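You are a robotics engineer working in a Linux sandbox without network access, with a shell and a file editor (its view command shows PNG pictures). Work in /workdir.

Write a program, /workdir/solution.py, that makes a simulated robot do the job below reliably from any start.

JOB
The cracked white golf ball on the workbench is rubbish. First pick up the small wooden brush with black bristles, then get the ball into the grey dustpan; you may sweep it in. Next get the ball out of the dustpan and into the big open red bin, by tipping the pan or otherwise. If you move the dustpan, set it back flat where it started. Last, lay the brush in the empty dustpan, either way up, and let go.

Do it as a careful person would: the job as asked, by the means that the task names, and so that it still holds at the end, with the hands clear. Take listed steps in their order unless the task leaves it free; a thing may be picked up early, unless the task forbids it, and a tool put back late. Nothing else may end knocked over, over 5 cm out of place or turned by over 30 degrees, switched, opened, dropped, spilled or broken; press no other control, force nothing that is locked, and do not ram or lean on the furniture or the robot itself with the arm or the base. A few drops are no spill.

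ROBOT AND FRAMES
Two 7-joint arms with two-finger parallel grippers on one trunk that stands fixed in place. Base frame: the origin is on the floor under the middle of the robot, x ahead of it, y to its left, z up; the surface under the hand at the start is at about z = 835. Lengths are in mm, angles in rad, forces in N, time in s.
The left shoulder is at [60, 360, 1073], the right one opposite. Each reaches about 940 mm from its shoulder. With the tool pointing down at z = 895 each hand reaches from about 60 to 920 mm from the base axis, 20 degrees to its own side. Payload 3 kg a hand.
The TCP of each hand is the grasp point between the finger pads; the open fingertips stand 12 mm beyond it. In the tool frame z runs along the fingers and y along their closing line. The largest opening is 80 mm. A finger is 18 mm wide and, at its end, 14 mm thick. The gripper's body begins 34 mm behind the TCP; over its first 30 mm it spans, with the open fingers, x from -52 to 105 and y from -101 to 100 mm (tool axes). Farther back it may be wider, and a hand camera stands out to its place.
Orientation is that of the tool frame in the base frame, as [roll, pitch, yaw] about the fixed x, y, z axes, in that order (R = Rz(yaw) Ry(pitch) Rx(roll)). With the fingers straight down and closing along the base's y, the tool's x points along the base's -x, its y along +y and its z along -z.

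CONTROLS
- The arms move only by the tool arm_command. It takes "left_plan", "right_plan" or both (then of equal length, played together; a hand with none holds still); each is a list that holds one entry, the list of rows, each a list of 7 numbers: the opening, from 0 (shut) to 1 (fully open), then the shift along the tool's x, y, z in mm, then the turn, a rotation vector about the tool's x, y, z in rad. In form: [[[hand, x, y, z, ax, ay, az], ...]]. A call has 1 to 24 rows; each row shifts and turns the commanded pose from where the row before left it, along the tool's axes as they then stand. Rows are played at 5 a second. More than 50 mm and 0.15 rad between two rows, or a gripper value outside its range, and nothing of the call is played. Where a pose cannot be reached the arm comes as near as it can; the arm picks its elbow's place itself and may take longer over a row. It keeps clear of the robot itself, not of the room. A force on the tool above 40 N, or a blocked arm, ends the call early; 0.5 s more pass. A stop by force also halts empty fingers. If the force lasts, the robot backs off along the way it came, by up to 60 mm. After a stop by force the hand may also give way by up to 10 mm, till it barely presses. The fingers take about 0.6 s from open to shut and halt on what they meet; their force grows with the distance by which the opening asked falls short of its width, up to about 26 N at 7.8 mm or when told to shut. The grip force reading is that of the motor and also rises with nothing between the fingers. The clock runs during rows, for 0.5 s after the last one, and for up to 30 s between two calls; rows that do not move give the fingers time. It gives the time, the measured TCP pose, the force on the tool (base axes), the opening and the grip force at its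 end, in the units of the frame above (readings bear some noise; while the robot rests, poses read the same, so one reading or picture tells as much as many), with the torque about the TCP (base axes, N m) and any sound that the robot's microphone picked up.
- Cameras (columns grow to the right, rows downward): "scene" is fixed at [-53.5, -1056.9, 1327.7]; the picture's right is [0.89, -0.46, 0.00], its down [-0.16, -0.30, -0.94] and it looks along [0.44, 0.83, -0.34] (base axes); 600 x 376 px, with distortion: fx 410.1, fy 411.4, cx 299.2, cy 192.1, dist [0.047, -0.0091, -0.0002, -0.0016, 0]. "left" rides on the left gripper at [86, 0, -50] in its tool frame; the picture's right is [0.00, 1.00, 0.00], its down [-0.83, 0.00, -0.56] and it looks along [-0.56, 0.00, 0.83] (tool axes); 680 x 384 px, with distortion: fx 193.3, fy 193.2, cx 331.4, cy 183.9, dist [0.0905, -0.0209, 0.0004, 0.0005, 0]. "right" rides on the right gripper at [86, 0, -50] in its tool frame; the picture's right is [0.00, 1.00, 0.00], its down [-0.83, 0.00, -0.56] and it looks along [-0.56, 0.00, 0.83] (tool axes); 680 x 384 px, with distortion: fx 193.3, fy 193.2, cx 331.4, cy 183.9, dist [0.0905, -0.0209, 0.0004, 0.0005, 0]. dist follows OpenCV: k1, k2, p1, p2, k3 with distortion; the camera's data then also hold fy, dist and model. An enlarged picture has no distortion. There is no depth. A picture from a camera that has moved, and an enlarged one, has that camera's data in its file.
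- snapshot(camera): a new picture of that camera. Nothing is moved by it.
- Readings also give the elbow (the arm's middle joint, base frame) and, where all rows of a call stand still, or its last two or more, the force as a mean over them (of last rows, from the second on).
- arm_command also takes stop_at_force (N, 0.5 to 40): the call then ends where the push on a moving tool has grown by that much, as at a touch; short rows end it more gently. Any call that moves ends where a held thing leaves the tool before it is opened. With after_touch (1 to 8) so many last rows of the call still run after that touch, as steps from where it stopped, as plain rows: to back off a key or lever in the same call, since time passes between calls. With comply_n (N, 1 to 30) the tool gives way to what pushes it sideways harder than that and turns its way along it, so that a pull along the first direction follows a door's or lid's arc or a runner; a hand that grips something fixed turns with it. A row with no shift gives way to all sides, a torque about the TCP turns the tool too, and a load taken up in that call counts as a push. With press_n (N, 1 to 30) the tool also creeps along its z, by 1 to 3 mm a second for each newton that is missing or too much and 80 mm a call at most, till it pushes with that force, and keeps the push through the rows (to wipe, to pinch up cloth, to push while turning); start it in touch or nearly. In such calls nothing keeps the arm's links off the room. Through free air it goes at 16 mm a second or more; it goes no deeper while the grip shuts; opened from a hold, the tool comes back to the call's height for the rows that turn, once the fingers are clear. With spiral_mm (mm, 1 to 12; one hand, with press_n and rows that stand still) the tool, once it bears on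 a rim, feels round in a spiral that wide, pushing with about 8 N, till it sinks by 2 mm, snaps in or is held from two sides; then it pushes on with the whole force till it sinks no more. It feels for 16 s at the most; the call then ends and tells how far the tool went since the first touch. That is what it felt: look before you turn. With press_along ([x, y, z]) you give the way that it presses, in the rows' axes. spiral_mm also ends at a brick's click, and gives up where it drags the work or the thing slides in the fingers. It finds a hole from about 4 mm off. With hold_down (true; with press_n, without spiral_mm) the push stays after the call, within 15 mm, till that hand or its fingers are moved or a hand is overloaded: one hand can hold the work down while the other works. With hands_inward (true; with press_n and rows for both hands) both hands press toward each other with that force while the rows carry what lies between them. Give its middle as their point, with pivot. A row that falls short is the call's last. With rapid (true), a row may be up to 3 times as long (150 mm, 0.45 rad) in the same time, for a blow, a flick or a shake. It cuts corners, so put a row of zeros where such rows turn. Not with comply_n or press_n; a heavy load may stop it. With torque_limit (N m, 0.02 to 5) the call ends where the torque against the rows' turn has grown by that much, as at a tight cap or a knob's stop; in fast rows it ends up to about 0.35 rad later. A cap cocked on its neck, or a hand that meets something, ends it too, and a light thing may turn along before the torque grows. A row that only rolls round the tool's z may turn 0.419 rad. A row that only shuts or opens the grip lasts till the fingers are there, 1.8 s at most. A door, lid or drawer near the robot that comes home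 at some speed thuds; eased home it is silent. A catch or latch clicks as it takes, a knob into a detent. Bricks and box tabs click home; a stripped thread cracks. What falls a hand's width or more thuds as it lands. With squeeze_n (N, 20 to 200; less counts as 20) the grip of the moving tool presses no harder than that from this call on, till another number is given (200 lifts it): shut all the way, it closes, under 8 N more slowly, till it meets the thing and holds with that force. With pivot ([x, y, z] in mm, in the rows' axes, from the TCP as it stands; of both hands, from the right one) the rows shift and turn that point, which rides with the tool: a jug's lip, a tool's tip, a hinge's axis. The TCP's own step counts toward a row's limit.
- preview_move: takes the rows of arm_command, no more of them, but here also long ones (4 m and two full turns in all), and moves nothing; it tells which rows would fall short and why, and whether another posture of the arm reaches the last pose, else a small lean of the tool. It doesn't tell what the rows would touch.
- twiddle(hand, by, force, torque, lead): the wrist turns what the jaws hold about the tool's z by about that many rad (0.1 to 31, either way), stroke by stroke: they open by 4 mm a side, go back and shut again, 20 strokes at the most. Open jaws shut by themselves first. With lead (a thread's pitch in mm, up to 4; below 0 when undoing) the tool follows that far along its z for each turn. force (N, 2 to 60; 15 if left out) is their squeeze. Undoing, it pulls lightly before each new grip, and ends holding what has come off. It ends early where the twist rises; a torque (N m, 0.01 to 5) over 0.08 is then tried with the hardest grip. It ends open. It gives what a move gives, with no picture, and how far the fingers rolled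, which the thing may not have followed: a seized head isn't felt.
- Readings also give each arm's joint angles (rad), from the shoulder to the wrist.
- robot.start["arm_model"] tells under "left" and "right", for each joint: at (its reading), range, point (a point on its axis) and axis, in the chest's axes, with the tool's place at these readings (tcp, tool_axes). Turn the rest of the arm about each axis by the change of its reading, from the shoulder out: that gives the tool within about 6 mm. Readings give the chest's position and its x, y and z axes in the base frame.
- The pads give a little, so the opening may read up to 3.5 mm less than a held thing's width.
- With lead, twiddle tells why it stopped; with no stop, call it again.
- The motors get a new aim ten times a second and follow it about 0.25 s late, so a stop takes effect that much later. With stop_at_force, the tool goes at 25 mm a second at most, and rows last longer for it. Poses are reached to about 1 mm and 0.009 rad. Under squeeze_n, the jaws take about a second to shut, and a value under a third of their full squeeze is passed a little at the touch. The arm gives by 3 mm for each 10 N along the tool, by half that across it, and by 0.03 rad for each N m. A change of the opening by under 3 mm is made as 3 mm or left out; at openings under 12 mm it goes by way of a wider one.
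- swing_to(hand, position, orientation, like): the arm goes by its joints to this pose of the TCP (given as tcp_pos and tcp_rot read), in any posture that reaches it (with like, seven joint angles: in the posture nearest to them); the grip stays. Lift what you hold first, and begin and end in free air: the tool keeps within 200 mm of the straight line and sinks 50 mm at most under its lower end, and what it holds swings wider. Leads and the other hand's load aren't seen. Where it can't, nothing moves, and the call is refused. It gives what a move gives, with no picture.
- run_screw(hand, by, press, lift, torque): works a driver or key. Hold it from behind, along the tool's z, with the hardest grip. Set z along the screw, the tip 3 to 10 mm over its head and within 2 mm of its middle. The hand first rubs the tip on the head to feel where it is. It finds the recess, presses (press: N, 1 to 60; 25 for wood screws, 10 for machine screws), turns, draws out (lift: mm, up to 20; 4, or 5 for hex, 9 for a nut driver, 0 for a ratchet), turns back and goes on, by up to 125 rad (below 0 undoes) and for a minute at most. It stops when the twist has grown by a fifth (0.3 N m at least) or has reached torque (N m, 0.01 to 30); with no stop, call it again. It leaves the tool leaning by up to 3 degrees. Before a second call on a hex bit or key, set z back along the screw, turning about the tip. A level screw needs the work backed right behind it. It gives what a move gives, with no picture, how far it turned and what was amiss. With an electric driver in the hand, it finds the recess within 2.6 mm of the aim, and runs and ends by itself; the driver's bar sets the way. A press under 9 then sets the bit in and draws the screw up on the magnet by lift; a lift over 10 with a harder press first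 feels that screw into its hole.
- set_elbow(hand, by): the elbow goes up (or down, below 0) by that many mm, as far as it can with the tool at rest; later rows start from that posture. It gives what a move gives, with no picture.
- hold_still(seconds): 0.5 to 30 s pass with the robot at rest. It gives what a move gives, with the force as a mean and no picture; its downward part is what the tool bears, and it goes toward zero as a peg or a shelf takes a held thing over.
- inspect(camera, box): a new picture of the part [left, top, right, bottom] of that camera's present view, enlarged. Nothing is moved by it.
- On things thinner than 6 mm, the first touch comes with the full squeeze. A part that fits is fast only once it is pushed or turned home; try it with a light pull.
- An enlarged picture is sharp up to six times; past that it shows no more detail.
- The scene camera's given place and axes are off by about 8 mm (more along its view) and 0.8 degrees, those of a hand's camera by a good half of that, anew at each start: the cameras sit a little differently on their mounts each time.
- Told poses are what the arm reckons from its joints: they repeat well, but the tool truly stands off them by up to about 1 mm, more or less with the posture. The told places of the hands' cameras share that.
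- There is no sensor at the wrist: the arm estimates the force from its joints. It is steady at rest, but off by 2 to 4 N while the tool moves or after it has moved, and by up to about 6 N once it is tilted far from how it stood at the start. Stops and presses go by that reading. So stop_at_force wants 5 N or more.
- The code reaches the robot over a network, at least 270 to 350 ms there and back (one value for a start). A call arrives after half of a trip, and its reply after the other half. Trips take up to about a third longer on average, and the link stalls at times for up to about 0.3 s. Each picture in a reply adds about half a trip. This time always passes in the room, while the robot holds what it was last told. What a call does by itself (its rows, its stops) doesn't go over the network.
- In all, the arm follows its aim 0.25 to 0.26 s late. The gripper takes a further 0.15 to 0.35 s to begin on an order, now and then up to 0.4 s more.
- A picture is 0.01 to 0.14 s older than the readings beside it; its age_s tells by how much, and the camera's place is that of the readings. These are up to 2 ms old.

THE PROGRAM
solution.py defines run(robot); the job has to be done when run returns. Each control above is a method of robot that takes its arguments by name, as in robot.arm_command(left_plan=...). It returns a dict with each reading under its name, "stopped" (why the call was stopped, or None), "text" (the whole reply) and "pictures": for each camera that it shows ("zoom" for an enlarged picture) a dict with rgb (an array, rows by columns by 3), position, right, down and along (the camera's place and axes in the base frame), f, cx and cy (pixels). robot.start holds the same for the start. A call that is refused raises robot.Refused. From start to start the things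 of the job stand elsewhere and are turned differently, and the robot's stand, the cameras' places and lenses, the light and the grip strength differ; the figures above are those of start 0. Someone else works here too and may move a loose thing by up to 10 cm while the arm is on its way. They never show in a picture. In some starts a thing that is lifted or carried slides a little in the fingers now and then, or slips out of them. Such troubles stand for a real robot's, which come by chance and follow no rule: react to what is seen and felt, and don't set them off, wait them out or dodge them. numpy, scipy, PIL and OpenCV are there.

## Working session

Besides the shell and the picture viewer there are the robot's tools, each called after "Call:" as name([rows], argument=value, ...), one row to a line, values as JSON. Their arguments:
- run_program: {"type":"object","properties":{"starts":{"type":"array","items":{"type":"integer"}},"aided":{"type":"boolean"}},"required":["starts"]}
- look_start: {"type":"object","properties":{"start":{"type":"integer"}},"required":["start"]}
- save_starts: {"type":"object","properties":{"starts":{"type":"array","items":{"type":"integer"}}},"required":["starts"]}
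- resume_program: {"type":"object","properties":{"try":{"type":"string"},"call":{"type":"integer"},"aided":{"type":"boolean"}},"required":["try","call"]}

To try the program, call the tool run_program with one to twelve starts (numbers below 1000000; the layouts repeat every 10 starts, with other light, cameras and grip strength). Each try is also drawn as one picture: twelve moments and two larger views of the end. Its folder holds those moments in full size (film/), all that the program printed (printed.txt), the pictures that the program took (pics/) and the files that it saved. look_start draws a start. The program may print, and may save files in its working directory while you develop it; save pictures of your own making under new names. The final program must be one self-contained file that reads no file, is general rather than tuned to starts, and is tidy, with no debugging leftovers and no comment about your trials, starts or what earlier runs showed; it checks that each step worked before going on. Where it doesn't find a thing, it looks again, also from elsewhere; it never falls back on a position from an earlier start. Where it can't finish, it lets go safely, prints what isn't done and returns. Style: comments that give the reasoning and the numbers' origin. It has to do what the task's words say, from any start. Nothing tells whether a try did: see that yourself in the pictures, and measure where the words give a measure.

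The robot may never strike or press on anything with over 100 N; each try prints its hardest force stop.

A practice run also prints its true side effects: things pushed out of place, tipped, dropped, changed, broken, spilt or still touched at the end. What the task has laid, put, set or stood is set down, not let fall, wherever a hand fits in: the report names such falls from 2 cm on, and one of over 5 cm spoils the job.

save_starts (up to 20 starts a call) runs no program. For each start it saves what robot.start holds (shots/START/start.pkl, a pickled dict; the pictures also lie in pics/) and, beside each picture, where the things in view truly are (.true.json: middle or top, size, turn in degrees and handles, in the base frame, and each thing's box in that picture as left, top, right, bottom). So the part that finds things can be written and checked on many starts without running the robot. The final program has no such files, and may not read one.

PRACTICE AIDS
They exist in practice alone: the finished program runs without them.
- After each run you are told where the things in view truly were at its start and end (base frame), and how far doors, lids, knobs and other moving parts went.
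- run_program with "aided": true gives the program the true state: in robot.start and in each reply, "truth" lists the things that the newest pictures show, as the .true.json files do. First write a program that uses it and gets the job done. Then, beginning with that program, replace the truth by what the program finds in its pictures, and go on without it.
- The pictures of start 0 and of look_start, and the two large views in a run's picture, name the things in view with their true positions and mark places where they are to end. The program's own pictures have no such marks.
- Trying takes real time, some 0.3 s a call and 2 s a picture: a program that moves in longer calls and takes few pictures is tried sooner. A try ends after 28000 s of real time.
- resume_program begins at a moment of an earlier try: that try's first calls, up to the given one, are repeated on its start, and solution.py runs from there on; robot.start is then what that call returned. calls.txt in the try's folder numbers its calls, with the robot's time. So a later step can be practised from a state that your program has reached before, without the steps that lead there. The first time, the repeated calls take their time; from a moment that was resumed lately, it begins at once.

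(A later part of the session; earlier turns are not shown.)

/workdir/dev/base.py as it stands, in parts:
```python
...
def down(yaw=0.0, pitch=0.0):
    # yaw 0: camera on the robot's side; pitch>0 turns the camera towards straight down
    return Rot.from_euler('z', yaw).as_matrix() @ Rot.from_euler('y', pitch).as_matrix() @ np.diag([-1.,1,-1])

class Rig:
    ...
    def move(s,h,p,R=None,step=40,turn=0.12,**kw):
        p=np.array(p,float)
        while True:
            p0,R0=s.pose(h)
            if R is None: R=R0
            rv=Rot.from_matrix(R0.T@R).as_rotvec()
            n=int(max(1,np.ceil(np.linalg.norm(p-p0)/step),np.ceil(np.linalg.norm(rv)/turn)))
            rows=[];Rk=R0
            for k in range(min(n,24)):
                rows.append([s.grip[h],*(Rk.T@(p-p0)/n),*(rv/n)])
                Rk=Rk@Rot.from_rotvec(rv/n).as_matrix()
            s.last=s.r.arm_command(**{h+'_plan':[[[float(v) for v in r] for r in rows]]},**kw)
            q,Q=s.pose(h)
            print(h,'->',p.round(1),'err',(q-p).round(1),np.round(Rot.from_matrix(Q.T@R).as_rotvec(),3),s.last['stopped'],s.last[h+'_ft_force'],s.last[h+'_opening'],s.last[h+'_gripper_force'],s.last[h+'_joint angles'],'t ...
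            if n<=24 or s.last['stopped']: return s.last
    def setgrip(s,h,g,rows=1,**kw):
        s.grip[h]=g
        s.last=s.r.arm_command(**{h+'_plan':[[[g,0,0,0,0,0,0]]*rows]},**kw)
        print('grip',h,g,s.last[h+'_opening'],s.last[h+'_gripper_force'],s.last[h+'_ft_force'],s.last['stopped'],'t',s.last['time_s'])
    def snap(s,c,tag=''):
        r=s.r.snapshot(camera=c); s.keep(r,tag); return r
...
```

Call:
run_program(starts=[0], aided=true)

```text
start 0: the program ran to its end; ended at 70 s after 48 calls; force stops 0; side effects: none; picture: runs/003_start0/film.png
truly, at the start (base frame, mm): shoe brush middle [365.0, -611.0, 854.0], turned -61.0 degrees; cracked golf ball middle [558.0, 28.0, 856.0], turned -101.0 degrees; dustpan top [500.0, -180.0, 840.0], turned 0.0 degrees; red bin middle [405.0, 377.0, 913.0], turned 2.0 degrees; tester lever middle [894.0, 80.0, 1089.0], turned to -0.0 degrees (shut 0.0, open 88.0)
truly, at the end (base frame, mm): shoe brush middle [365.0, -611.0, 854.0], turned -61.0 degrees; cracked golf ball middle [558.0, 28.0, 856.0], turned -101.0 degrees; dustpan top [500.0, -180.0, 840.0], turned 0.0 degrees; red bin middle [405.0, 377.0, 913.0], turned 2.0 degrees; dustpan middle [462.0, -180.0, 867.0], turned 0.0 degrees; used golf ball middle [643.0, 354.0, 860.0], turned -90.0 degrees
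truly, parts that move: tester lever turns from 0 (shut) to 88 (open) degrees: -0 at the start, -0 to -0 on the way, -0 at the end; ball washer lid turns from 0 (shut) to 105 (open) degrees: -0 at the start, -0 to -0 on the way, -0 at the end; ball washer crank turns from 0 (shut) to 360 (open) degrees: -0 at the start, -0 to -0 on the way, -0 at the end; top left drawer slides from 0 (shut) to 400 (open) mm: 0 at the start, 0 to 0 on the way, 0 at the end; bench scale tare button slides from 0 (shut) to 2 (open) mm: -0 at the start, -0 to -0 on the way, -0 at the end
. -250. 1150.] err [ 0.5  0.6 -0.3] [-0.004 -0.004  0.003] None [0.5, 2.0, 0.3] 80.0 0.0 [0.187, -0.332, 0.054, 2.22, 0.012, 1.253, -0.668] t 16.6 []
right -> [ 480. -330. 1200.] err [-0.6 -0.9 -0.8] [ 0.007 -0.002 -0.001] None [-0.4, 3.2, -0.6] 80.0 0.1 [-0.098, -0.323, 0.045, 2.066, 0.243, 1.595, 0.826] t 21.0 []
right -> [ 480. -300. 1130.] err [ 0.1 -0.4  0.4] [-0.003 -0.002  0.006] None [-1.0, 2.0, -0.3] 80.0 0.1 [0.024, -0.017, 0.084, 1.901, 0.063, 1.857, 0.101] t 23.9 []
right -> [ 400. -550. 1250.] err [-2.5  1.1  1.1] [-0.002 -0.    -0.004] None [0.7, 1.0, -1.4] 80.0 0.0 [-0.171, -0.55, -0.246, 2.128, -0.129, 1.548, -0.377] t 26.8 []
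left -> [ 408.8  377.  1223.2] err [-0.3 -0.8  1. ] [0.001 0.003 0.005] None [0.0, 0.1, -0.8] 80.0 0.0 [0.072, -0.251, -0.091, 1.916, -0.033, 2.072, -0.01] t 28.4 []
left -> [ 405.   155.  1160.5] err [ 0.2 -0.1 -0.1] [ 0.008 -0.001  0.005] None [0.4, 1.8, 0.1] 80.0 0.0 [-0.052, -0.51, 0.55, 2.26, 0.08, 1.421, 1.988] t 33.1 []
left -> [ 405.   297.2 1222.2] err [ 0.5 -0.3  0.2] [-0.006 -0.002 -0.008] None [0.0, 0.0, 1.5] 80.0 0.0 [-0.054, -0.677, 0.045, 2.332, 0.332, 1.491, 1.518] t 35.9 []
left -> [ 405.   457.4 1215.7] err [  0.2 -17.8   0.8] [-0.089 -0.005  0.33 ] None [0.8, 0.9, -0.3] 80.0 0.1 [0.443, -0.668, -0.394, 2.253, -0.415, 1.635, -1.091] t 42.6 []
left -> [ 405.   457.4 1215.7] err [-0.1  0.3  0.1] [-0.001  0.008  0.001] None [-1.4, 2.0, -0.9] 80.0 0.1 [0.518, -0.766, -0.471, 2.302, -0.508, 1.585, -1.393] t 44.0 []
left -> [ 333.   377.  1238.2] err [ 0.5 -0.2  0.3] [ 0.004  0.002 -0.001] None [0.7, 0.7, -2.2] 80.0 0.0 [0.143, -0.712, -0.126, 2.246, -0.073, 1.852, 0.047] t 48.7 []
left -> [ 450.  400. 1250.] err [-0.1  0.6 -0.4] [ 0.004 -0.009 -0.001] None [-1.1, 2.0, 0.1] 80.0 0.0 [0.141, -0.517, -0.182, 2.114, -0.093, 1.546, -0.012] t 51.0 []
right -> [ 483.6 -180.  1100.2] err [ 2.1 -1.  -0.3] [ 0.     0.003 -0.003] None [-1.3, 3.6, -1.0] 80.0 0.0 [0.105, 0.087, 0.216, 1.857, 0.166, 1.768, 0.314] t 54.7 []
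right -> [ 480.  -395.3 1037.3] err [-0.7  0.9  0.4] [ 0.005  0.001 -0.001] None [0.5, 2.3, 0.6] 80.0 0.0 [0.063, -0.3, -0.279, 2.482, 0.358, 1.065, -1.963] t 60.4 []
right -> [ 480.  -229.3 1102.3] err [ 0.5 -0.1  0.3] [-0.001 -0.002 -0.007] None [0.0, 0.5, -0.2] 80.0 0.0 [0.117, -0.291, 0.272, 2.288, -0.215, 1.253, -1.11] t 63.3 []
right -> [ 407.3 -180.  1144.3] err [ 0.8 -0.5  0.2] [ 0.006 -0.003  0.002] None [0.0, 1.8, -1.1] 80.0 0.0 [-0.038, -0.445, 0.398, 2.265, 0.236, 1.489, 0.264] t 67.9 []
```

```bash
cd /workdir; ls runs/003_start0/*.pkl | xargs -n1 basename | tr '\n' ' '; cat > dev/pk.py <<'EOF'
import pickle,glob,numpy as np,cv2
def load(f):
    d=pickle.load(open(f,'rb')); return d
def pic(d): return next(iter(d['pictures'].values()))
def mont(ims,cols,out,labels=None):
    H=max(i.shape[0] for i in ims);W=max(i.shape[1] for i in ims)
    rows=(len(ims)+cols-1)//cols
    M=np.zeros((rows*H,cols*W,3),np.uint8)
    for k,i in enumerate(ims):
        if i.ndim==2: i=np.dstack([i]*3)
        i=np.ascontiguousarray(i).copy()
        if labels: cv2.putText(i,str(labels[k]),(3,12),0,0.42,(255,255,0),1)
        M[k//cols*H:k//cols*H+i.shape[0],k%cols*W:k%cols*W+i.shape[1]]=i
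    cv2.imwrite(out,M[:,:,::-1])
EOF
python3 -c "
import sys; sys.path.insert(0,'dev')
from pk import *
fs=sorted(glob.glob('runs/003_start0/k*z.pkl'))+sorted(glob.glob('runs/003_start0/k2[67]*.pkl'))
mont([pic(load(f))['rgb'] for f in fs],3,'v/a.png',[f.split('/')[-1] for f in fs])
"
```

```text
k00_leftA.pkl k01_rightA.pkl k02_leftB.pkl k03_leftC.pkl k04_leftD.pkl k05_rightB.pkl k06_rightC.pkl k07_rightD.pkl k08_bin.pkl k09_binz.pkl k10_bin.pkl k11_binz.pkl k12_bin.pkl k13_binz.pkl k14_bin.pkl k15_binz.pkl k16_bin.pkl k17_binz.pkl k18_pan.pkl k19_panz.pkl k20_pan.pkl k21_panz.pkl k22_pan.pkl k23_panz.pkl k24_pan.pkl k25_panz.pkl k26_pan.pkl k27_brush.pkl 
```

View /workdir/v/a.png

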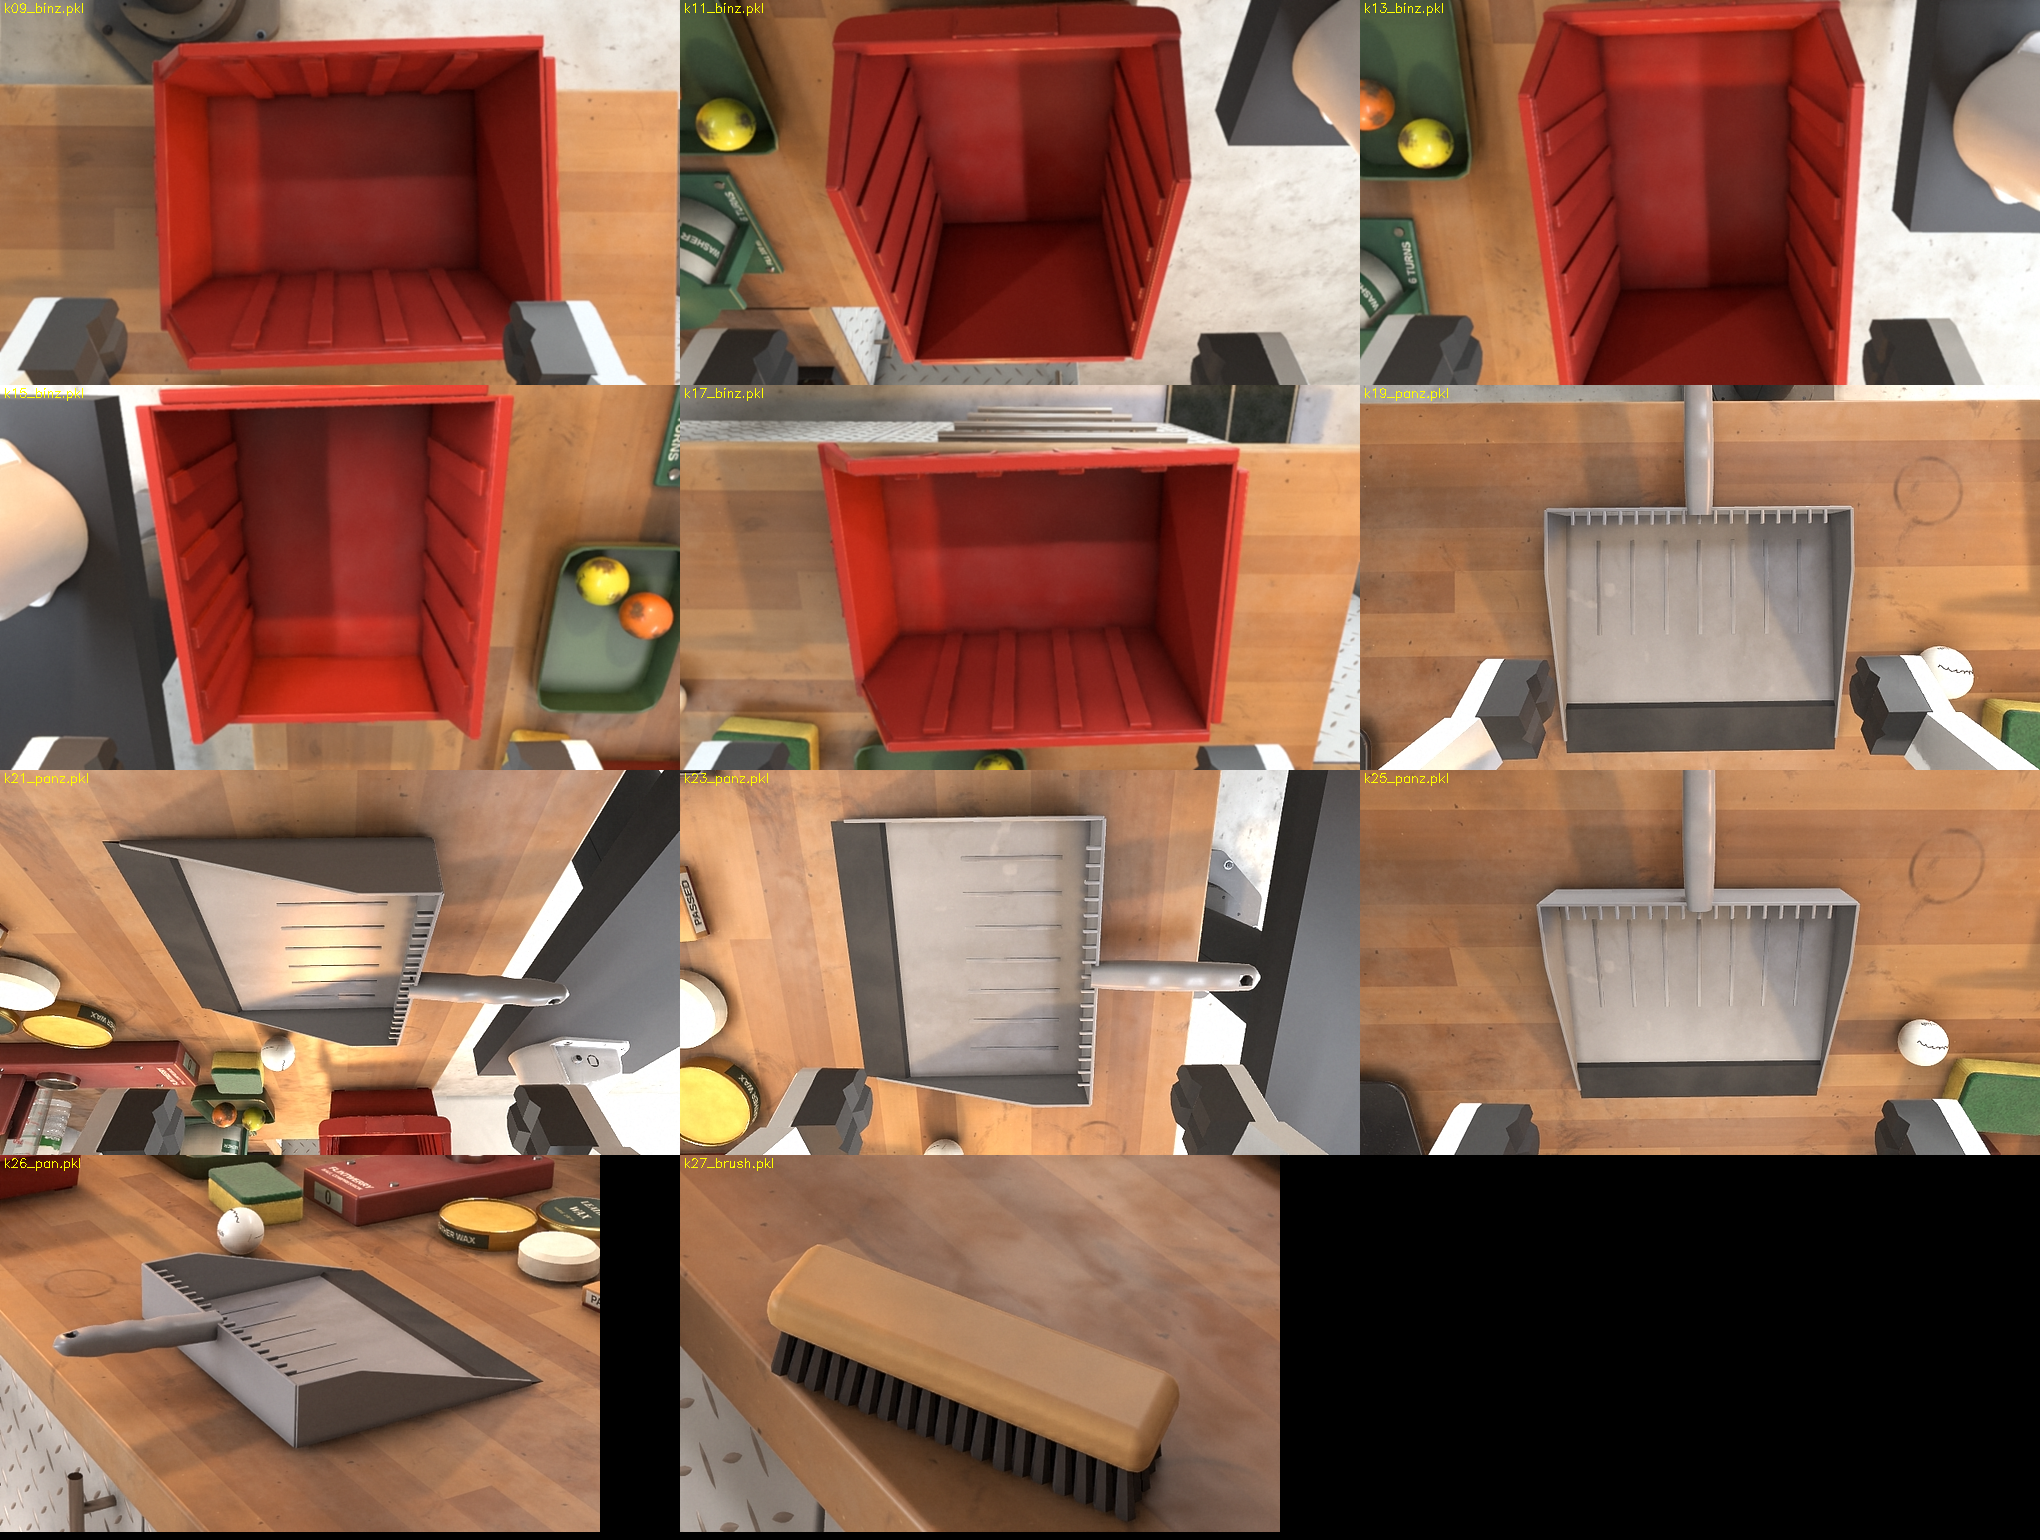

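```bash
cd /workdir; cat > dev/vis.py <<'EOF'
import numpy as np, cv2
from scipy.optimize import least_squares
from scipy.spatial.transform import Rotation as Rot

class View:
    def __init__(s, pic, fix=np.zeros(6)):
        s.rgb=np.ascontiguousarray(pic['rgb'])
        s.K=np.array([[pic['f'],0,pic['cx']],[0,pic.get('fy',pic['f']),pic['cy']],[0,0,1.]])
        s.dist=np.array(pic.get('dist',np.zeros(5)),float)
        s.told_pos=np.array(pic['position'],float)
        s.told_R=Rot.from_matrix(np.column_stack([pic['right'],pic['down'],pic['along']])).as_matrix()
        s.correct(fix)
    def correct(s,fix):
        s.pos=s.told_pos+s.told_R@fix[:3]
        s.R=s.told_R@Rot.from_rotvec(fix[3:]).as_matrix()
    def project(s,P):
        c=(np.asarray(P,float)-s.pos)@s.R
        z=np.maximum(c[...,2],1e-3)
        x,y=c[...,0]/z,c[...,1]/z
        r2=x*x+y*y
        k1,k2,p1,p2,k3=s.dist
        g=1+r2*(k1+r2*(k2+r2*k3))
        u=s.K[0,0]*(x*g+2*p1*x*y+p2*(r2+2*x*x))+s.K[0,2]
        v=s.K[1,1]*(y*g+2*p2*x*y+p1*(r2+2*y*y))+s.K[1,2]
        bad=(c[...,2]<10)|(r2>4.0)
        return np.stack([np.where(bad,-1e4,u),np.where(bad,-1e4,v)],-1)
    def cam_rays(s,uv):
        uv=np.asarray(uv,float).reshape(-1,1,2)
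        n=cv2.undistortPointsIter(uv,s.K,s.dist,None,None,(cv2.TERM_CRITERIA_COUNT,30,0)).reshape(-1,2)
        d=np.column_stack([n,np.ones(len(n))])
        return d/np.linalg.norm(d,axis=1,keepdims=True)
    def rays(s,uv): return s.cam_rays(uv)@s.R.T
    def hit(s,uv,z):
        d=s.rays(uv); return s.pos+d*((z-s.pos[2])/d[:,2])[:,None]
    def usable(s):
        h,w=s.rgb.shape[:2]
        m=np.ones((h,w),np.uint8)
        if s.dist.any():
            for sg in (-1,1):
                poly=np.array([[s.K[0,2]+sg*a,b] for a,b in ((55,222),(140,222),(260,384),(55,384))],np.int32)
                cv2.fillPoly(m,[poly],0)
            m[325:]=0
        return m
    def plan(s,xs,ys,z,img=None):
        X,Y=np.meshgrid(xs,ys,indexing='ij')
        uv=s.project(np.stack([X,Y,np.full_like(X,z)],-1)).astype(np.float32)
        im=cv2.remap(s.rgb if img is None else img,uv[...,0],uv[...,1],cv2.INTER_LINEAR)
        ok=cv2.remap(s.usable(),uv[...,0],uv[...,1],cv2.INTER_NEAREST)
        return im,ok

def triangulate(origins,dirs,seen):
    # origins (V,3), dirs (N,V,3), seen (N,V)
    M=(np.eye(3)-dirs[...,:,None]*dirs[...,None,:])*seen[...,None,None]
    return np.linalg.solve(M.sum(1),np.einsum('nvij,vj->ni',M,origins)[...,None])[...,0]

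def calibrate(views,z0,verbose=False):
    fix=np.zeros(6); z=z0
    mid=np.mean([v.pos for v in views],0)
    step=1.5
    xs=np.arange(250,950,step); ys=np.arange(mid[1]-480,mid[1]+480,step)
    for rnd,reach in enumerate((12,5)):
        plans=[]
        for v in views:
            v.correct(fix)
            im,ok=v.plan(xs,ys,z)
            g=np.log(cv2.cvtColor(im,cv2.COLOR_RGB2GRAY).astype(np.float32)+10)
            g=cv2.GaussianBlur(g,(0,0),1.3)
            plans.append((g,ok))
        half=12
        tracks=[];
        for a,(g,ok) in enumerate(plans):
            inner=cv2.erode(ok,np.ones((2*half+1,)*2,np.uint8),borderValue=0)
            m=half+reach+1
            inner[:m]=inner[-m:]=0; inner[:,:m]=inner[:,-m:]=0
            cs=cv2.goodFeaturesToTrack(g,250,0.0005,14,mask=inner,blockSize=13)
            for c,r in ([] if cs is None else cs.reshape(-1,2).astype(int)):
                T=g[r-half:r+half+1,c-half:c+half+1]
                pts=np.full((len(views),2),np.nan); pts[a]=(r,c)
                for b,(g2,ok2) in enumerate(plans):
                    if b==a or not ok2[r-m:r+m,c-m:c+m].all(): continue
                    S=cv2.matchTemplate(g2[r-half-reach:r+half+reach+1,c-half-reach:c+half+reach+1],T,cv2.TM_CCOEFF_NORMED)
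                    i,j=np.unravel_index(S.argmax(),S.shape)
                    if S[i,j]<0.85 or min(i,j)==0 or max(i,j)==2*reach: continue
                    gr=np.array([S[i+1,j]-S[i-1,j],S[i,j+1]-S[i,j-1]])/2
                    xy=(S[i+1,j+1]+S[i-1,j-1]-S[i+1,j-1]-S[i-1,j+1])/4
                    H=-np.array([[S[i+1,j]+S[i-1,j]-2*S[i,j],xy],[xy,S[i,j+1]+S[i,j-1]-2*S[i,j]]])
                    if np.linalg.eigvalsh(H)[0]<0.006: continue
                    pts[b]=np.array([r+i-reach,c+j-reach])+np.clip(np.linalg.solve(H,gr),-1,1)
                if np.isfinite(pts[:,0]).sum()>=3: tracks.append(pts)
        tracks=np.array(tracks); seen=np.isfinite(tracks[...,0]); tracks=np.nan_to_num(tracks)
        P=np.stack([xs[0]+step*tracks[...,0],ys[0]+step*tracks[...,1],np.full(seen.shape,z)],-1)
        cam=np.stack([(P[:,k]-v.pos)@v.R for k,v in enumerate(views)],1)
        cam/=np.linalg.norm(cam,axis=2,keepdims=True)
        def solve(f):
            for v in views: v.correct(f)
            O=np.array([v.pos for v in views]); D=np.stack([cam[:,k]@v.R.T for k,v in enumerate(views)],1)
            X=triangulate(O,D,seen)
            d=X[:,None]-O; d/=np.linalg.norm(d,axis=2,keepdims=True)
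            return X,((d-D)*seen[...,None])
        prior=np.array([4,4,4,.008,.008,.008])
        res=least_squares(lambda f:np.r_[solve(f)[1][seen].ravel()/0.0015,f/prior],fix,loss='cauchy',x_scale=prior)
        fix=res.x; X,e=solve(fix)
        err=np.linalg.norm(e,axis=2).max(1)
        hs=np.sort(X[err<0.003,2])
        dens=np.array([(np.abs(hs-h)<2).sum() for h in hs]); pk=hs[dens.argmax()]
        z=np.median(hs[np.abs(hs-pk)<3])
        if verbose: print(len(tracks),(err<0.003).sum(),'med px',np.median(err)*193,fix[:3].round(1),np.degrees(fix[3:]).round(2),'z',z.round(1),dens.max(),np.percentile(hs,[10,25,50,75,90]).round(0))
    return fix,z
EOF
python3 -c "
import sys,time; sys.path.insert(0,'dev')
from pk import *; from vis import *
for h,extra in (('left','bin'),('right','pan')):
    fs=sorted(glob.glob(f'runs/003_start0/k*_{h}?.pkl'))
    t=time.time(); fix,z=calibrate([View(pic(load(f))) for f in fs],835,True); print(time.time()-t)
    fs+=sorted(glob.glob(f'runs/003_start0/k*_{extra}.pkl'))[:5 if h=='left' else 4]
    t=time.time(); fix,z=calibrate([View(pic(load(f))) for f in fs],835,True); print(time.time()-t)
    np.save(f'dev/fix0_{h}.npy',fix)
"
```

```text
139 107 med px 0.2912555789027628 [ 6.2 -1.9 -8.3] [-0.53 -0.14 -0.41] z 834.4 46 [831. 834. 835. 857. 865.]
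130 106 med px 0.2916778964065765 [ 6.1 -1.8 -8.2] [-0.5  -0.13 -0.4 ] z 833.8 47 [832. 834. 835. 856. 861.]
0.8540160655975342
471 321 med px 0.42141574520614905 [ 7.  -0.9 -8.4] [-0.45 -0.21 -0.4 ] z 834.8 168 [834. 835. 836. 859. 869.]
379 289 med px 0.32190932439116254 [ 7.1 -1.  -8.4] [-0.47 -0.22 -0.41] z 834.9 173 [834. 835. 836. 843. 861.]
4.735125541687012
239 205 med px 0.2356804397209229 [-2.1 -0.6 -6.3] [0.37 0.71 0.37] z 833.8 58 [830. 833. 837. 847. 867.]
246 219 med px 0.22249323966072773 [-2.  -0.4 -6.3] [0.39 0.71 0.37] z 834.5 65 [829. 833. 836. 847. 866.]
0.8089897632598877
667 486 med px 0.33465982837550484 [-1.4  0.7 -5.7] [0.52 0.63 0.38] z 835.7 272 [834. 835. 836. 840. 853.]
670 533 med px 0.3149215730655533 [-1.4  0.9 -5.9] [0.54 0.63 0.38] z 835.8 283 [834. 835. 836. 840. 851.]
3.51743483543396
```

```bash
cd /workdir; cat > dev/tri.py <<'EOF'
import sys; sys.path.insert(0,'dev')
from pk import *; from vis import *
off={'09':(0,0),'11':(680,0),'13':(1360,0),'15':(0,385),'17':(680,385),'19':(1360,385),'21':(0,770),'23':(680,770),'25':(1360,770)}
V={k:View(pic(load(glob.glob(f'runs/003_start0/k{k}_*')[0])),np.load('dev/fix0_%s.npy'%('left' if int(k)<18 else 'right'))) for k in off}
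def tri(name,c,yaw,**obs):
    O=[];D=[]
    for k,uv in obs.items():
        k=k[1:]; O.append(V[k].pos); D.append(V[k].rays(np.array(uv)-off[k])[0])
    X=triangulate(np.array(O),np.array(D)[None],np.ones((1,len(O))))[0]
    e=[np.linalg.norm(V[k[1:]].project(X)-(np.array(uv)-off[k[1:]])).round(1) for k,uv in obs.items()]
    print(name,(Rot.from_euler('z',-yaw,degrees=True).apply(X-c)).round(1),np.array(e))
c=np.array([500,-180,835.])
tri('rim back R',c,0,k19=(1545,509),k25=(1538,906),k23=(1105,817),k21=(443,893))
tri('rim back L',c,0,k19=(1852,506),k25=(1859,903),k23=(1091,1106))
tri('lip R',c,0,k19=(1567,752),k25=(1581,1097),k23=(831,822),k21=(104,841))
tri('lip L',c,0,k19=(1834,748),k25=(1816,1095),k23=(866,1077),k21=(202,1007))
tri('knee R',c,0,k19=(1545,575),k25=(1543,962),k21=(356,892))
tri('foot back R',c,0,k25=(1557,890),k21=(432,838))
tri('ridge inner R',c,0,k19=(1567,703),k25=(1579,1063),k23=(886,823),k21=(178,859))
tri('ridge inner L',c,0,k19=(1835,700),k25=(1821,1060),k23=(911,1078),k21=(244,1011))
tri('handle tip',c,0,k23=(1260,977),k21=(569,993))
tri('handle root',c,0,k23=(1092,975),k21=(412,985),k19=(1699,514),k25=(1699,911))
c=np.array([405,377,835.])
tri('top back near',c,2,k09=(543,35),k11=(1143,360),k15=(137,406),k17=(1238,448))
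tri('top back far',c,2,k11=(914,363),k15=(514,397),k17=(1209,741))
tri('knee near',c,2,k09=(179,44),k11=(1191,180),k13=(1865,86),k17=(848,458))
tri('knee far',c,2,k09=(189,368),k11=(826,188),k13=(1519,95),k17=(886,752))
tri('front near',c,2,k09=(153,62),k11=(1181,38),k13=(1834,8),k17=(818,446))
tri('front far',c,2,k09=(160,328),k11=(833,48),k13=(1541,17),k17=(857,690))
tri('floor back near',c,2,k09=(474,91),k11=(1104,219),k13=(1789,284))
tri('floor back far',c,2,k09=(478,266),k11=(941,223),k13=(1620,290),k17=(1155,623))
tri('floor front near',c,2,k09=(207,97),k13=(1789,33),k15=(254,658))
tri('floor front far',c,2,k09=(212,272),k13=(1601,39),k15=(420,655),k17=(896,632))
tri('rib top far',c,2,k09=(316,347),k17=(1001,731))
EOF
python3 dev/tri.py
```

```text
rim back R [ -81.9 -120.9   49.2] [0.4 2.5 1.2 2.1]
rim back L [-82.3 121.3  51. ] [0.3 0.5 0.6]
lip R [ 132.9 -120.3    1.3] [1.6 0.8 0.5 2.6]
lip L [132.9 121.8   1.8] [1.  1.1 1.  1.4]
knee R [ -31.6 -122.4   47.1] [2.5 3.3 1.5]
foot back R [ -82.1 -120.1    0.3] [1.1 1.4]
ridge inner R [  84.  -116.4   13.1] [1.5 1.6 3.1 2.7]
ridge inner L [ 86.3 120.6   7.7] [1.9 1.  0.4 2. ]
handle tip [-211.4    0.7   52.6] [0.2 0.2]
handle root [-78.3   0.1  45.3] [1.4 4.5 1.6 4.5]
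top back near [-103.9  135.7  155.4] [1.2 2.6 4.  0.9]
top back far [ 97.6 135.7 157.8] [6.8 8.4 2.1]
knee near [-104.7  -93.6  156. ] [2.1 0.3 1.3 1.2]
knee far [101.3 -94.4 156.9] [1.1 1.1 1.9 2.2]
front near [-104.4 -136.9   81.6] [0.9 3.5 4.6 1.1]
front far [ 102.4 -137.5   80. ] [1.7 1.8 4.  4.4]
floor back near [-84.9 129.2   6.9] [3.5 2.1 1.1]
floor back far [ 81.  131.    5.1] [1.9 2.8 1.3 2.7]
floor front near [ -81.9 -113.4   13.8] [0.4 1.1 0.8]
floor front far [  78.  -114.9   11.6] [1.3 2.  2.7 2.4]
rib top far [ 94.1 -12.9 147.7] [1.  0.9]
```

```bash
cd /workdir; cat dev/base.py > solution.py; cat >> solution.py <<'EOF'

T={}
def see(g,h,tag):
    r=g.snap(h,tag)
    for t in r['truth']:
        if t['name']=='dustpan':
            a=np.radians(t['yaw'])
            T['pan']=(np.array(t['top'][:2]) if 'top' in t else np.array(t['centre'][:2])+38*np.array([np.cos(a),np.sin(a)]),a)
        for k,n in (('ball','cracked golf ball'),('brush','shoe brush'),('bin','red bin')):
            if t['name']==n: T[k]=(np.array(t['centre']),np.radians(t['yaw']),t.get('tilt'))
    print('   see',tag,{k:(v[0].round().tolist(),round(np.degrees(v[1])),*v[2:]) for k,v in T.items()})
def wrap(a,lo): return (a-lo)%np.pi+lo
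def run(robot):
    g=Rig(robot)
    for h,s in (('left',1),('right',-1)):
        g.move(h,[450,s*300,1250],down(0,0.25)); see(g,h,h+'A')
    for h,s in (('left',1),('right',-1)):
        g.move(h,[520,s*230,1150],down(-s*0.9,0.0)); see(g,h,h+'B')
        g.move(h,[480,s*400,1200],down(s*0.9,0.3)); see(g,h,h+'C')
        g.move(h,[520,s*330,1160],down(0,0.6)); see(g,h,h+'D')
    h='right'
    for z in (1020,925):
        c,a,_=T['brush']; a=wrap(a,-1.2)
        g.move(h,[c[0],c[1],z],down(a)); see(g,h,'brush')
    c,a,_=T['brush']; a=wrap(a,-1.2)
    g.move(h,[c[0],c[1],925],down(a))
    g.move(h,[c[0],c[1],864],down(a),stop_at_force=10); see(g,h,'brushat')
    g.setgrip(h,0)
    g.move(h,[c[0],c[1],940],down(a),step=15); see(g,h,'brushheld')
    g.move(h,[450,-560,940],down(a),step=20); see(g,h,'brushheld')
    h='left'
    for z in (1020,915):
        c=T['ball'][0]; g.move(h,[c[0],c[1],z],down(0)); see(g,h,'ball')
    c=T['ball'][0]; g.move(h,[c[0],c[1],915],down(0))
    g.move(h,[c[0],c[1],858],down(0),stop_at_force=10); see(g,h,'ballat')
    g.setgrip(h,0)
    g.move(h,[c[0],c[1],935],down(0),step=15); see(g,h,'ballheld')
    p,a=T['pan']; q=p+15*np.array([np.cos(a),np.sin(a)])
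    g.move(h,[q[0],q[1],935],down(-0.3),step=20); see(g,h,'ballheldpan')
    g.move(h,[q[0],q[1],875],down(-0.3),step=15)
    g.move(h,[q[0],q[1],852],down(-0.3),step=2,stop_at_force=6); see(g,h,'balldown')
    g.setgrip(h,1); see(g,h,'ballfree')
    g.move(h,[q[0],q[1],925],down(-0.3)); see(g,h,'ballpan')
    g.move(h,[q[0],q[1],1020],down(-0.3)); see(g,h,'ballpan')
    c=T['ball'][0]; g.move(h,[c[0],c[1],925],down(-0.3)); see(g,h,'ballpan')
    c=T['ball'][0]; g.move(h,[c[0],c[1],c[2]+2],down(-0.3),stop_at_force=10); g.setgrip(h,0)
    g.move(h,[c[0],c[1],935],down(-0.3),step=15); see(g,h,'ballheld')
    b,a,_=T['bin']; Rz=Rot.from_euler('z',a).as_matrix()
    q=b+Rz@[0,-300,0]; g.move(h,[q[0],q[1],935],down(a),step=20)
    g.move(h,[q[0],q[1],1040],down(a),step=20);  see(g,h,'binheld')
    q=b+Rz@[26,6,0]; g.move(h,[q[0],q[1],1040],down(a),step=20); see(g,h,'binheld')
    g.move(h,[q[0],q[1],960],down(a),stop_at_force=10); see(g,h,'binin')
    g.move(h,[q[0],q[1],890],down(a),stop_at_force=10); see(g,h,'binin')
    g.move(h,[q[0],q[1],856],down(a),step=2,stop_at_force=6); see(g,h,'binin')
    g.setgrip(h,0.75); see(g,h,'binfree')
    g.move(h,[q[0],q[1],1040],down(a),step=15); see(g,h,'binball')
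    g.move(h,[450,330,1200],down(0,0.3)); see(g,h,'binball')
    h='right'
    p,a=T['pan']; q=p+15*np.array([np.cos(a),np.sin(a)]); a=wrap(a+np.pi/2,-0.8)
    g.move(h,[q[0],q[1],940],down(a),step=20); see(g,h,'brushpan')
    g.move(h,[q[0],q[1],882],down(a),step=15)
    g.move(h,[q[0],q[1],858],down(a),step=2,stop_at_force=6); see(g,h,'brushdown')
    g.setgrip(h,1)
    g.move(h,[q[0],q[1],1020],down(a)); see(g,h,'brushfree')
EOF
```

```text
(no output)
```

Call:
run_program(starts=[0], aided=true)

```text
start 0: the program ran to its end; ended at 125 s after 80 calls; force stops 0; side effects: none; picture: runs/004_start0/film.png
truly, at the start (base frame, mm): shoe brush middle [365.0, -611.0, 854.0], turned -61.0 degrees; cracked golf ball middle [558.0, 28.0, 856.0], turned -101.0 degrees; dustpan top [500.0, -180.0, 840.0], turned 0.0 degrees; red bin middle [405.0, 377.0, 913.0], turned 2.0 degrees; tester lever middle [894.0, 80.0, 1089.0], turned to -0.0 degrees (shut 0.0, open 88.0)
truly, at the end (base frame, mm): shoe brush middle [515.0, -180.0, 858.0], turned 90.0 degrees; cracked golf ball middle [432.0, 384.0, 862.0], turned -99.0 degrees; dustpan top [500.0, -180.0, 840.0], turned 0.0 degrees; red bin middle [405.0, 377.0, 913.0], turned 2.0 degrees; dustpan middle [462.0, -180.0, 867.0], turned 0.0 degrees; rubber stamp middle [770.0, -235.0, 873.0], turned -85.0 degrees; wax pad middle [785.0, -140.0, 848.0], turned -90.0 degrees; leather wax tin middle [785.0, -40.0, 844.0], turned -90.0 degrees; sponge middle [625.0, 120.0, 851.0]; ink pad middle [790.0, -390.0, 843.0], turned -90.0 degrees; index card middle [845.0, -253.0, 836.0], turned -87.0 degrees; used golf ball middle [643.0, 354.0, 860.0], turned -90.0 degrees; used golf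 ball middle [690.0, 320.0, 860.0], turned -20.0 degrees; used-ball tray middle [665.0, 300.0, 849.0], turned -90.0 degrees; wax tin lid middle [890.0, -55.0, 839.0], turned -104.0 degrees
truly, parts that move: tester lever turns from 0 (shut) to 88 (open) degrees: -0 at the start, -0 to -0 on the way, -0 at the end; ball washer lid turns from 0 (shut) to 105 (open) degrees: -0 at the start, -0 to -0 on the way, -0 at the end; ball washer crank turns from 0 (shut) to 360 (open) degrees: -0 at the start, -0 to -0 on the way, -0 at the end; bench scale tare button slides from 0 (shut) to 2 (open) mm: -0 at the start, -0 to -0 on the way, -0 at the end; top right drawer slides from 0 (shut) to 400 (open) mm: 0 at the start, 0 to 0 on the way, 0 at the end; dryer dial turns from 0 (shut) to 180 (open) degrees: 0 at the start, 0 to 0 on the way, 0 at the end; top left drawer slides from 0 (shut) to 400 (open) mm: 0 at the start, 0 to 0 on the way, 0 at the end; second left drawer slides from 0 (shut) to 400 (open) mm: 0 at the start, 0 to 0 on the way, 0 at the end
7 [0.194, -0.068, -0.269, 2.815, -0.044, 0.393, 0.002] t 102.1 []
   see binin {'brush': ([450.0, -560.0, 929.0], -61, 0), 'ball': ([432.0, 384.0, 862.0], -99, 1), 'pan': ([500.0, -180.0], 0), 'bin': ([405.0, 377.0, 913.0], 2, 0)}
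grip left 0.75 60.3 0.1 [1.2, 2.1, 1.7] None t 104.0
   see binfree {'brush': ([450.0, -560.0, 929.0], -61, 0), 'ball': ([432.0, 384.0, 862.0], -99, 1), 'pan': ([500.0, -180.0], 0), 'bin': ([405.0, 377.0, 913.0], 2, 0)}
left -> [ 430.8  383.9 1040. ] err [-0.6  0.2 -0.5] [-0.002  0.     0.002] None [-1.7, 0.5, 1.7] 60.3 0.0 [0.141, -0.524, -0.202, 2.665, -0.119, 0.995, 0.066] t 107.7 []
   see binball {'brush': ([450.0, -560.0, 929.0], -61, 0), 'ball': ([432.0, 384.0, 862.0], -99, 1), 'pan': ([500.0, -180.0], 0), 'bin': ([405.0, 377.0, 913.0], 2, 0)}
left -> [ 450.  330. 1200.] err [-0.4 -1.   0.7] [ 0.009  0.003 -0.   ] None [-0.3, 0.6, -2.3] 60.3 0.1 [0.211, -0.335, -0.117, 2.049, -0.016, 1.723, 0.105] t 110.0 []
   see binball {'brush': ([450.0, -560.0, 929.0], -61, 0), 'ball': ([432.0, 384.0, 862.0], -99, 1), 'pan': ([500.0, -180.0], 0), 'bin': ([405.0, 377.0, 913.0], 2, 0)}
right -> [ 515. -180.  940.] err [-0.2 -0.5 -0.6] [-0.002  0.003  0.002] None [0.1, 1.5, 0.4] 46.1 26.3 [0.264, 0.023, 0.112, 2.419, 0.002, 0.696, -1.197] t 115.7 []
   see brushpan {'brush': ([515.0, -181.0, 930.0], 90, 0), 'ball': ([432.0, 384.0, 862.0], -99, 1), 'pan': ([500.0, -180.0], 0), 'bin': ([405.0, 377.0, 913.0], 2, 0)}
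right -> [ 515. -180.  882.] err [-0.2  0.4  0.2] [ 0.    -0.003 -0.   ] None [-0.3, 2.6, 0.1] 46.1 25.5 [0.265, 0.154, 0.11, 2.435, -0.037, 0.555, -1.166] t 117.7 []
right -> [ 515. -180.  858.] err [-0.2  0.3  9.9] [ 0.002 -0.002 -0.   ] stopped in row 10 (right hand): the force on the tool changed by as much as was asked; the commanded pose now lies on the row's line, as far along as the tool got [1.0, 1.8, 0.3] 46.1 25.8 [0.265, 0.19, 0.108, 2.436, -0.044, 0.518, -1.162] t 120.6 []
   see brushdown {'brush': ([515.0, -180.0, 858.0], 90, 0), 'ball': ([432.0, 384.0, 862.0], -99, 1), 'pan': ([500.0, -180.0], 0), 'bin': ([405.0, 377.0, 913.0], 2, 0)}
grip right 1 80.0 0.1 [0.9, 1.9, 0.4] None t 122.6
right -> [ 515. -180. 1020.] err [-0.9 -0.3 -0.2] [ 0.    -0.002 -0.   ] None [0.9, 3.2, -1.1] 80.0 0.0 [0.255, -0.115, 0.12, 2.342, 0.016, 0.915, -1.206] t 124.2 []
   see brushfree {'brush': ([515.0, -180.0, 858.0], 90, 0), 'ball': ([432.0, 384.0, 862.0], -99, 1), 'pan': ([500.0, -180.0], 0), 'bin': ([405.0, 377.0, 913.0], 2, 0)}
```

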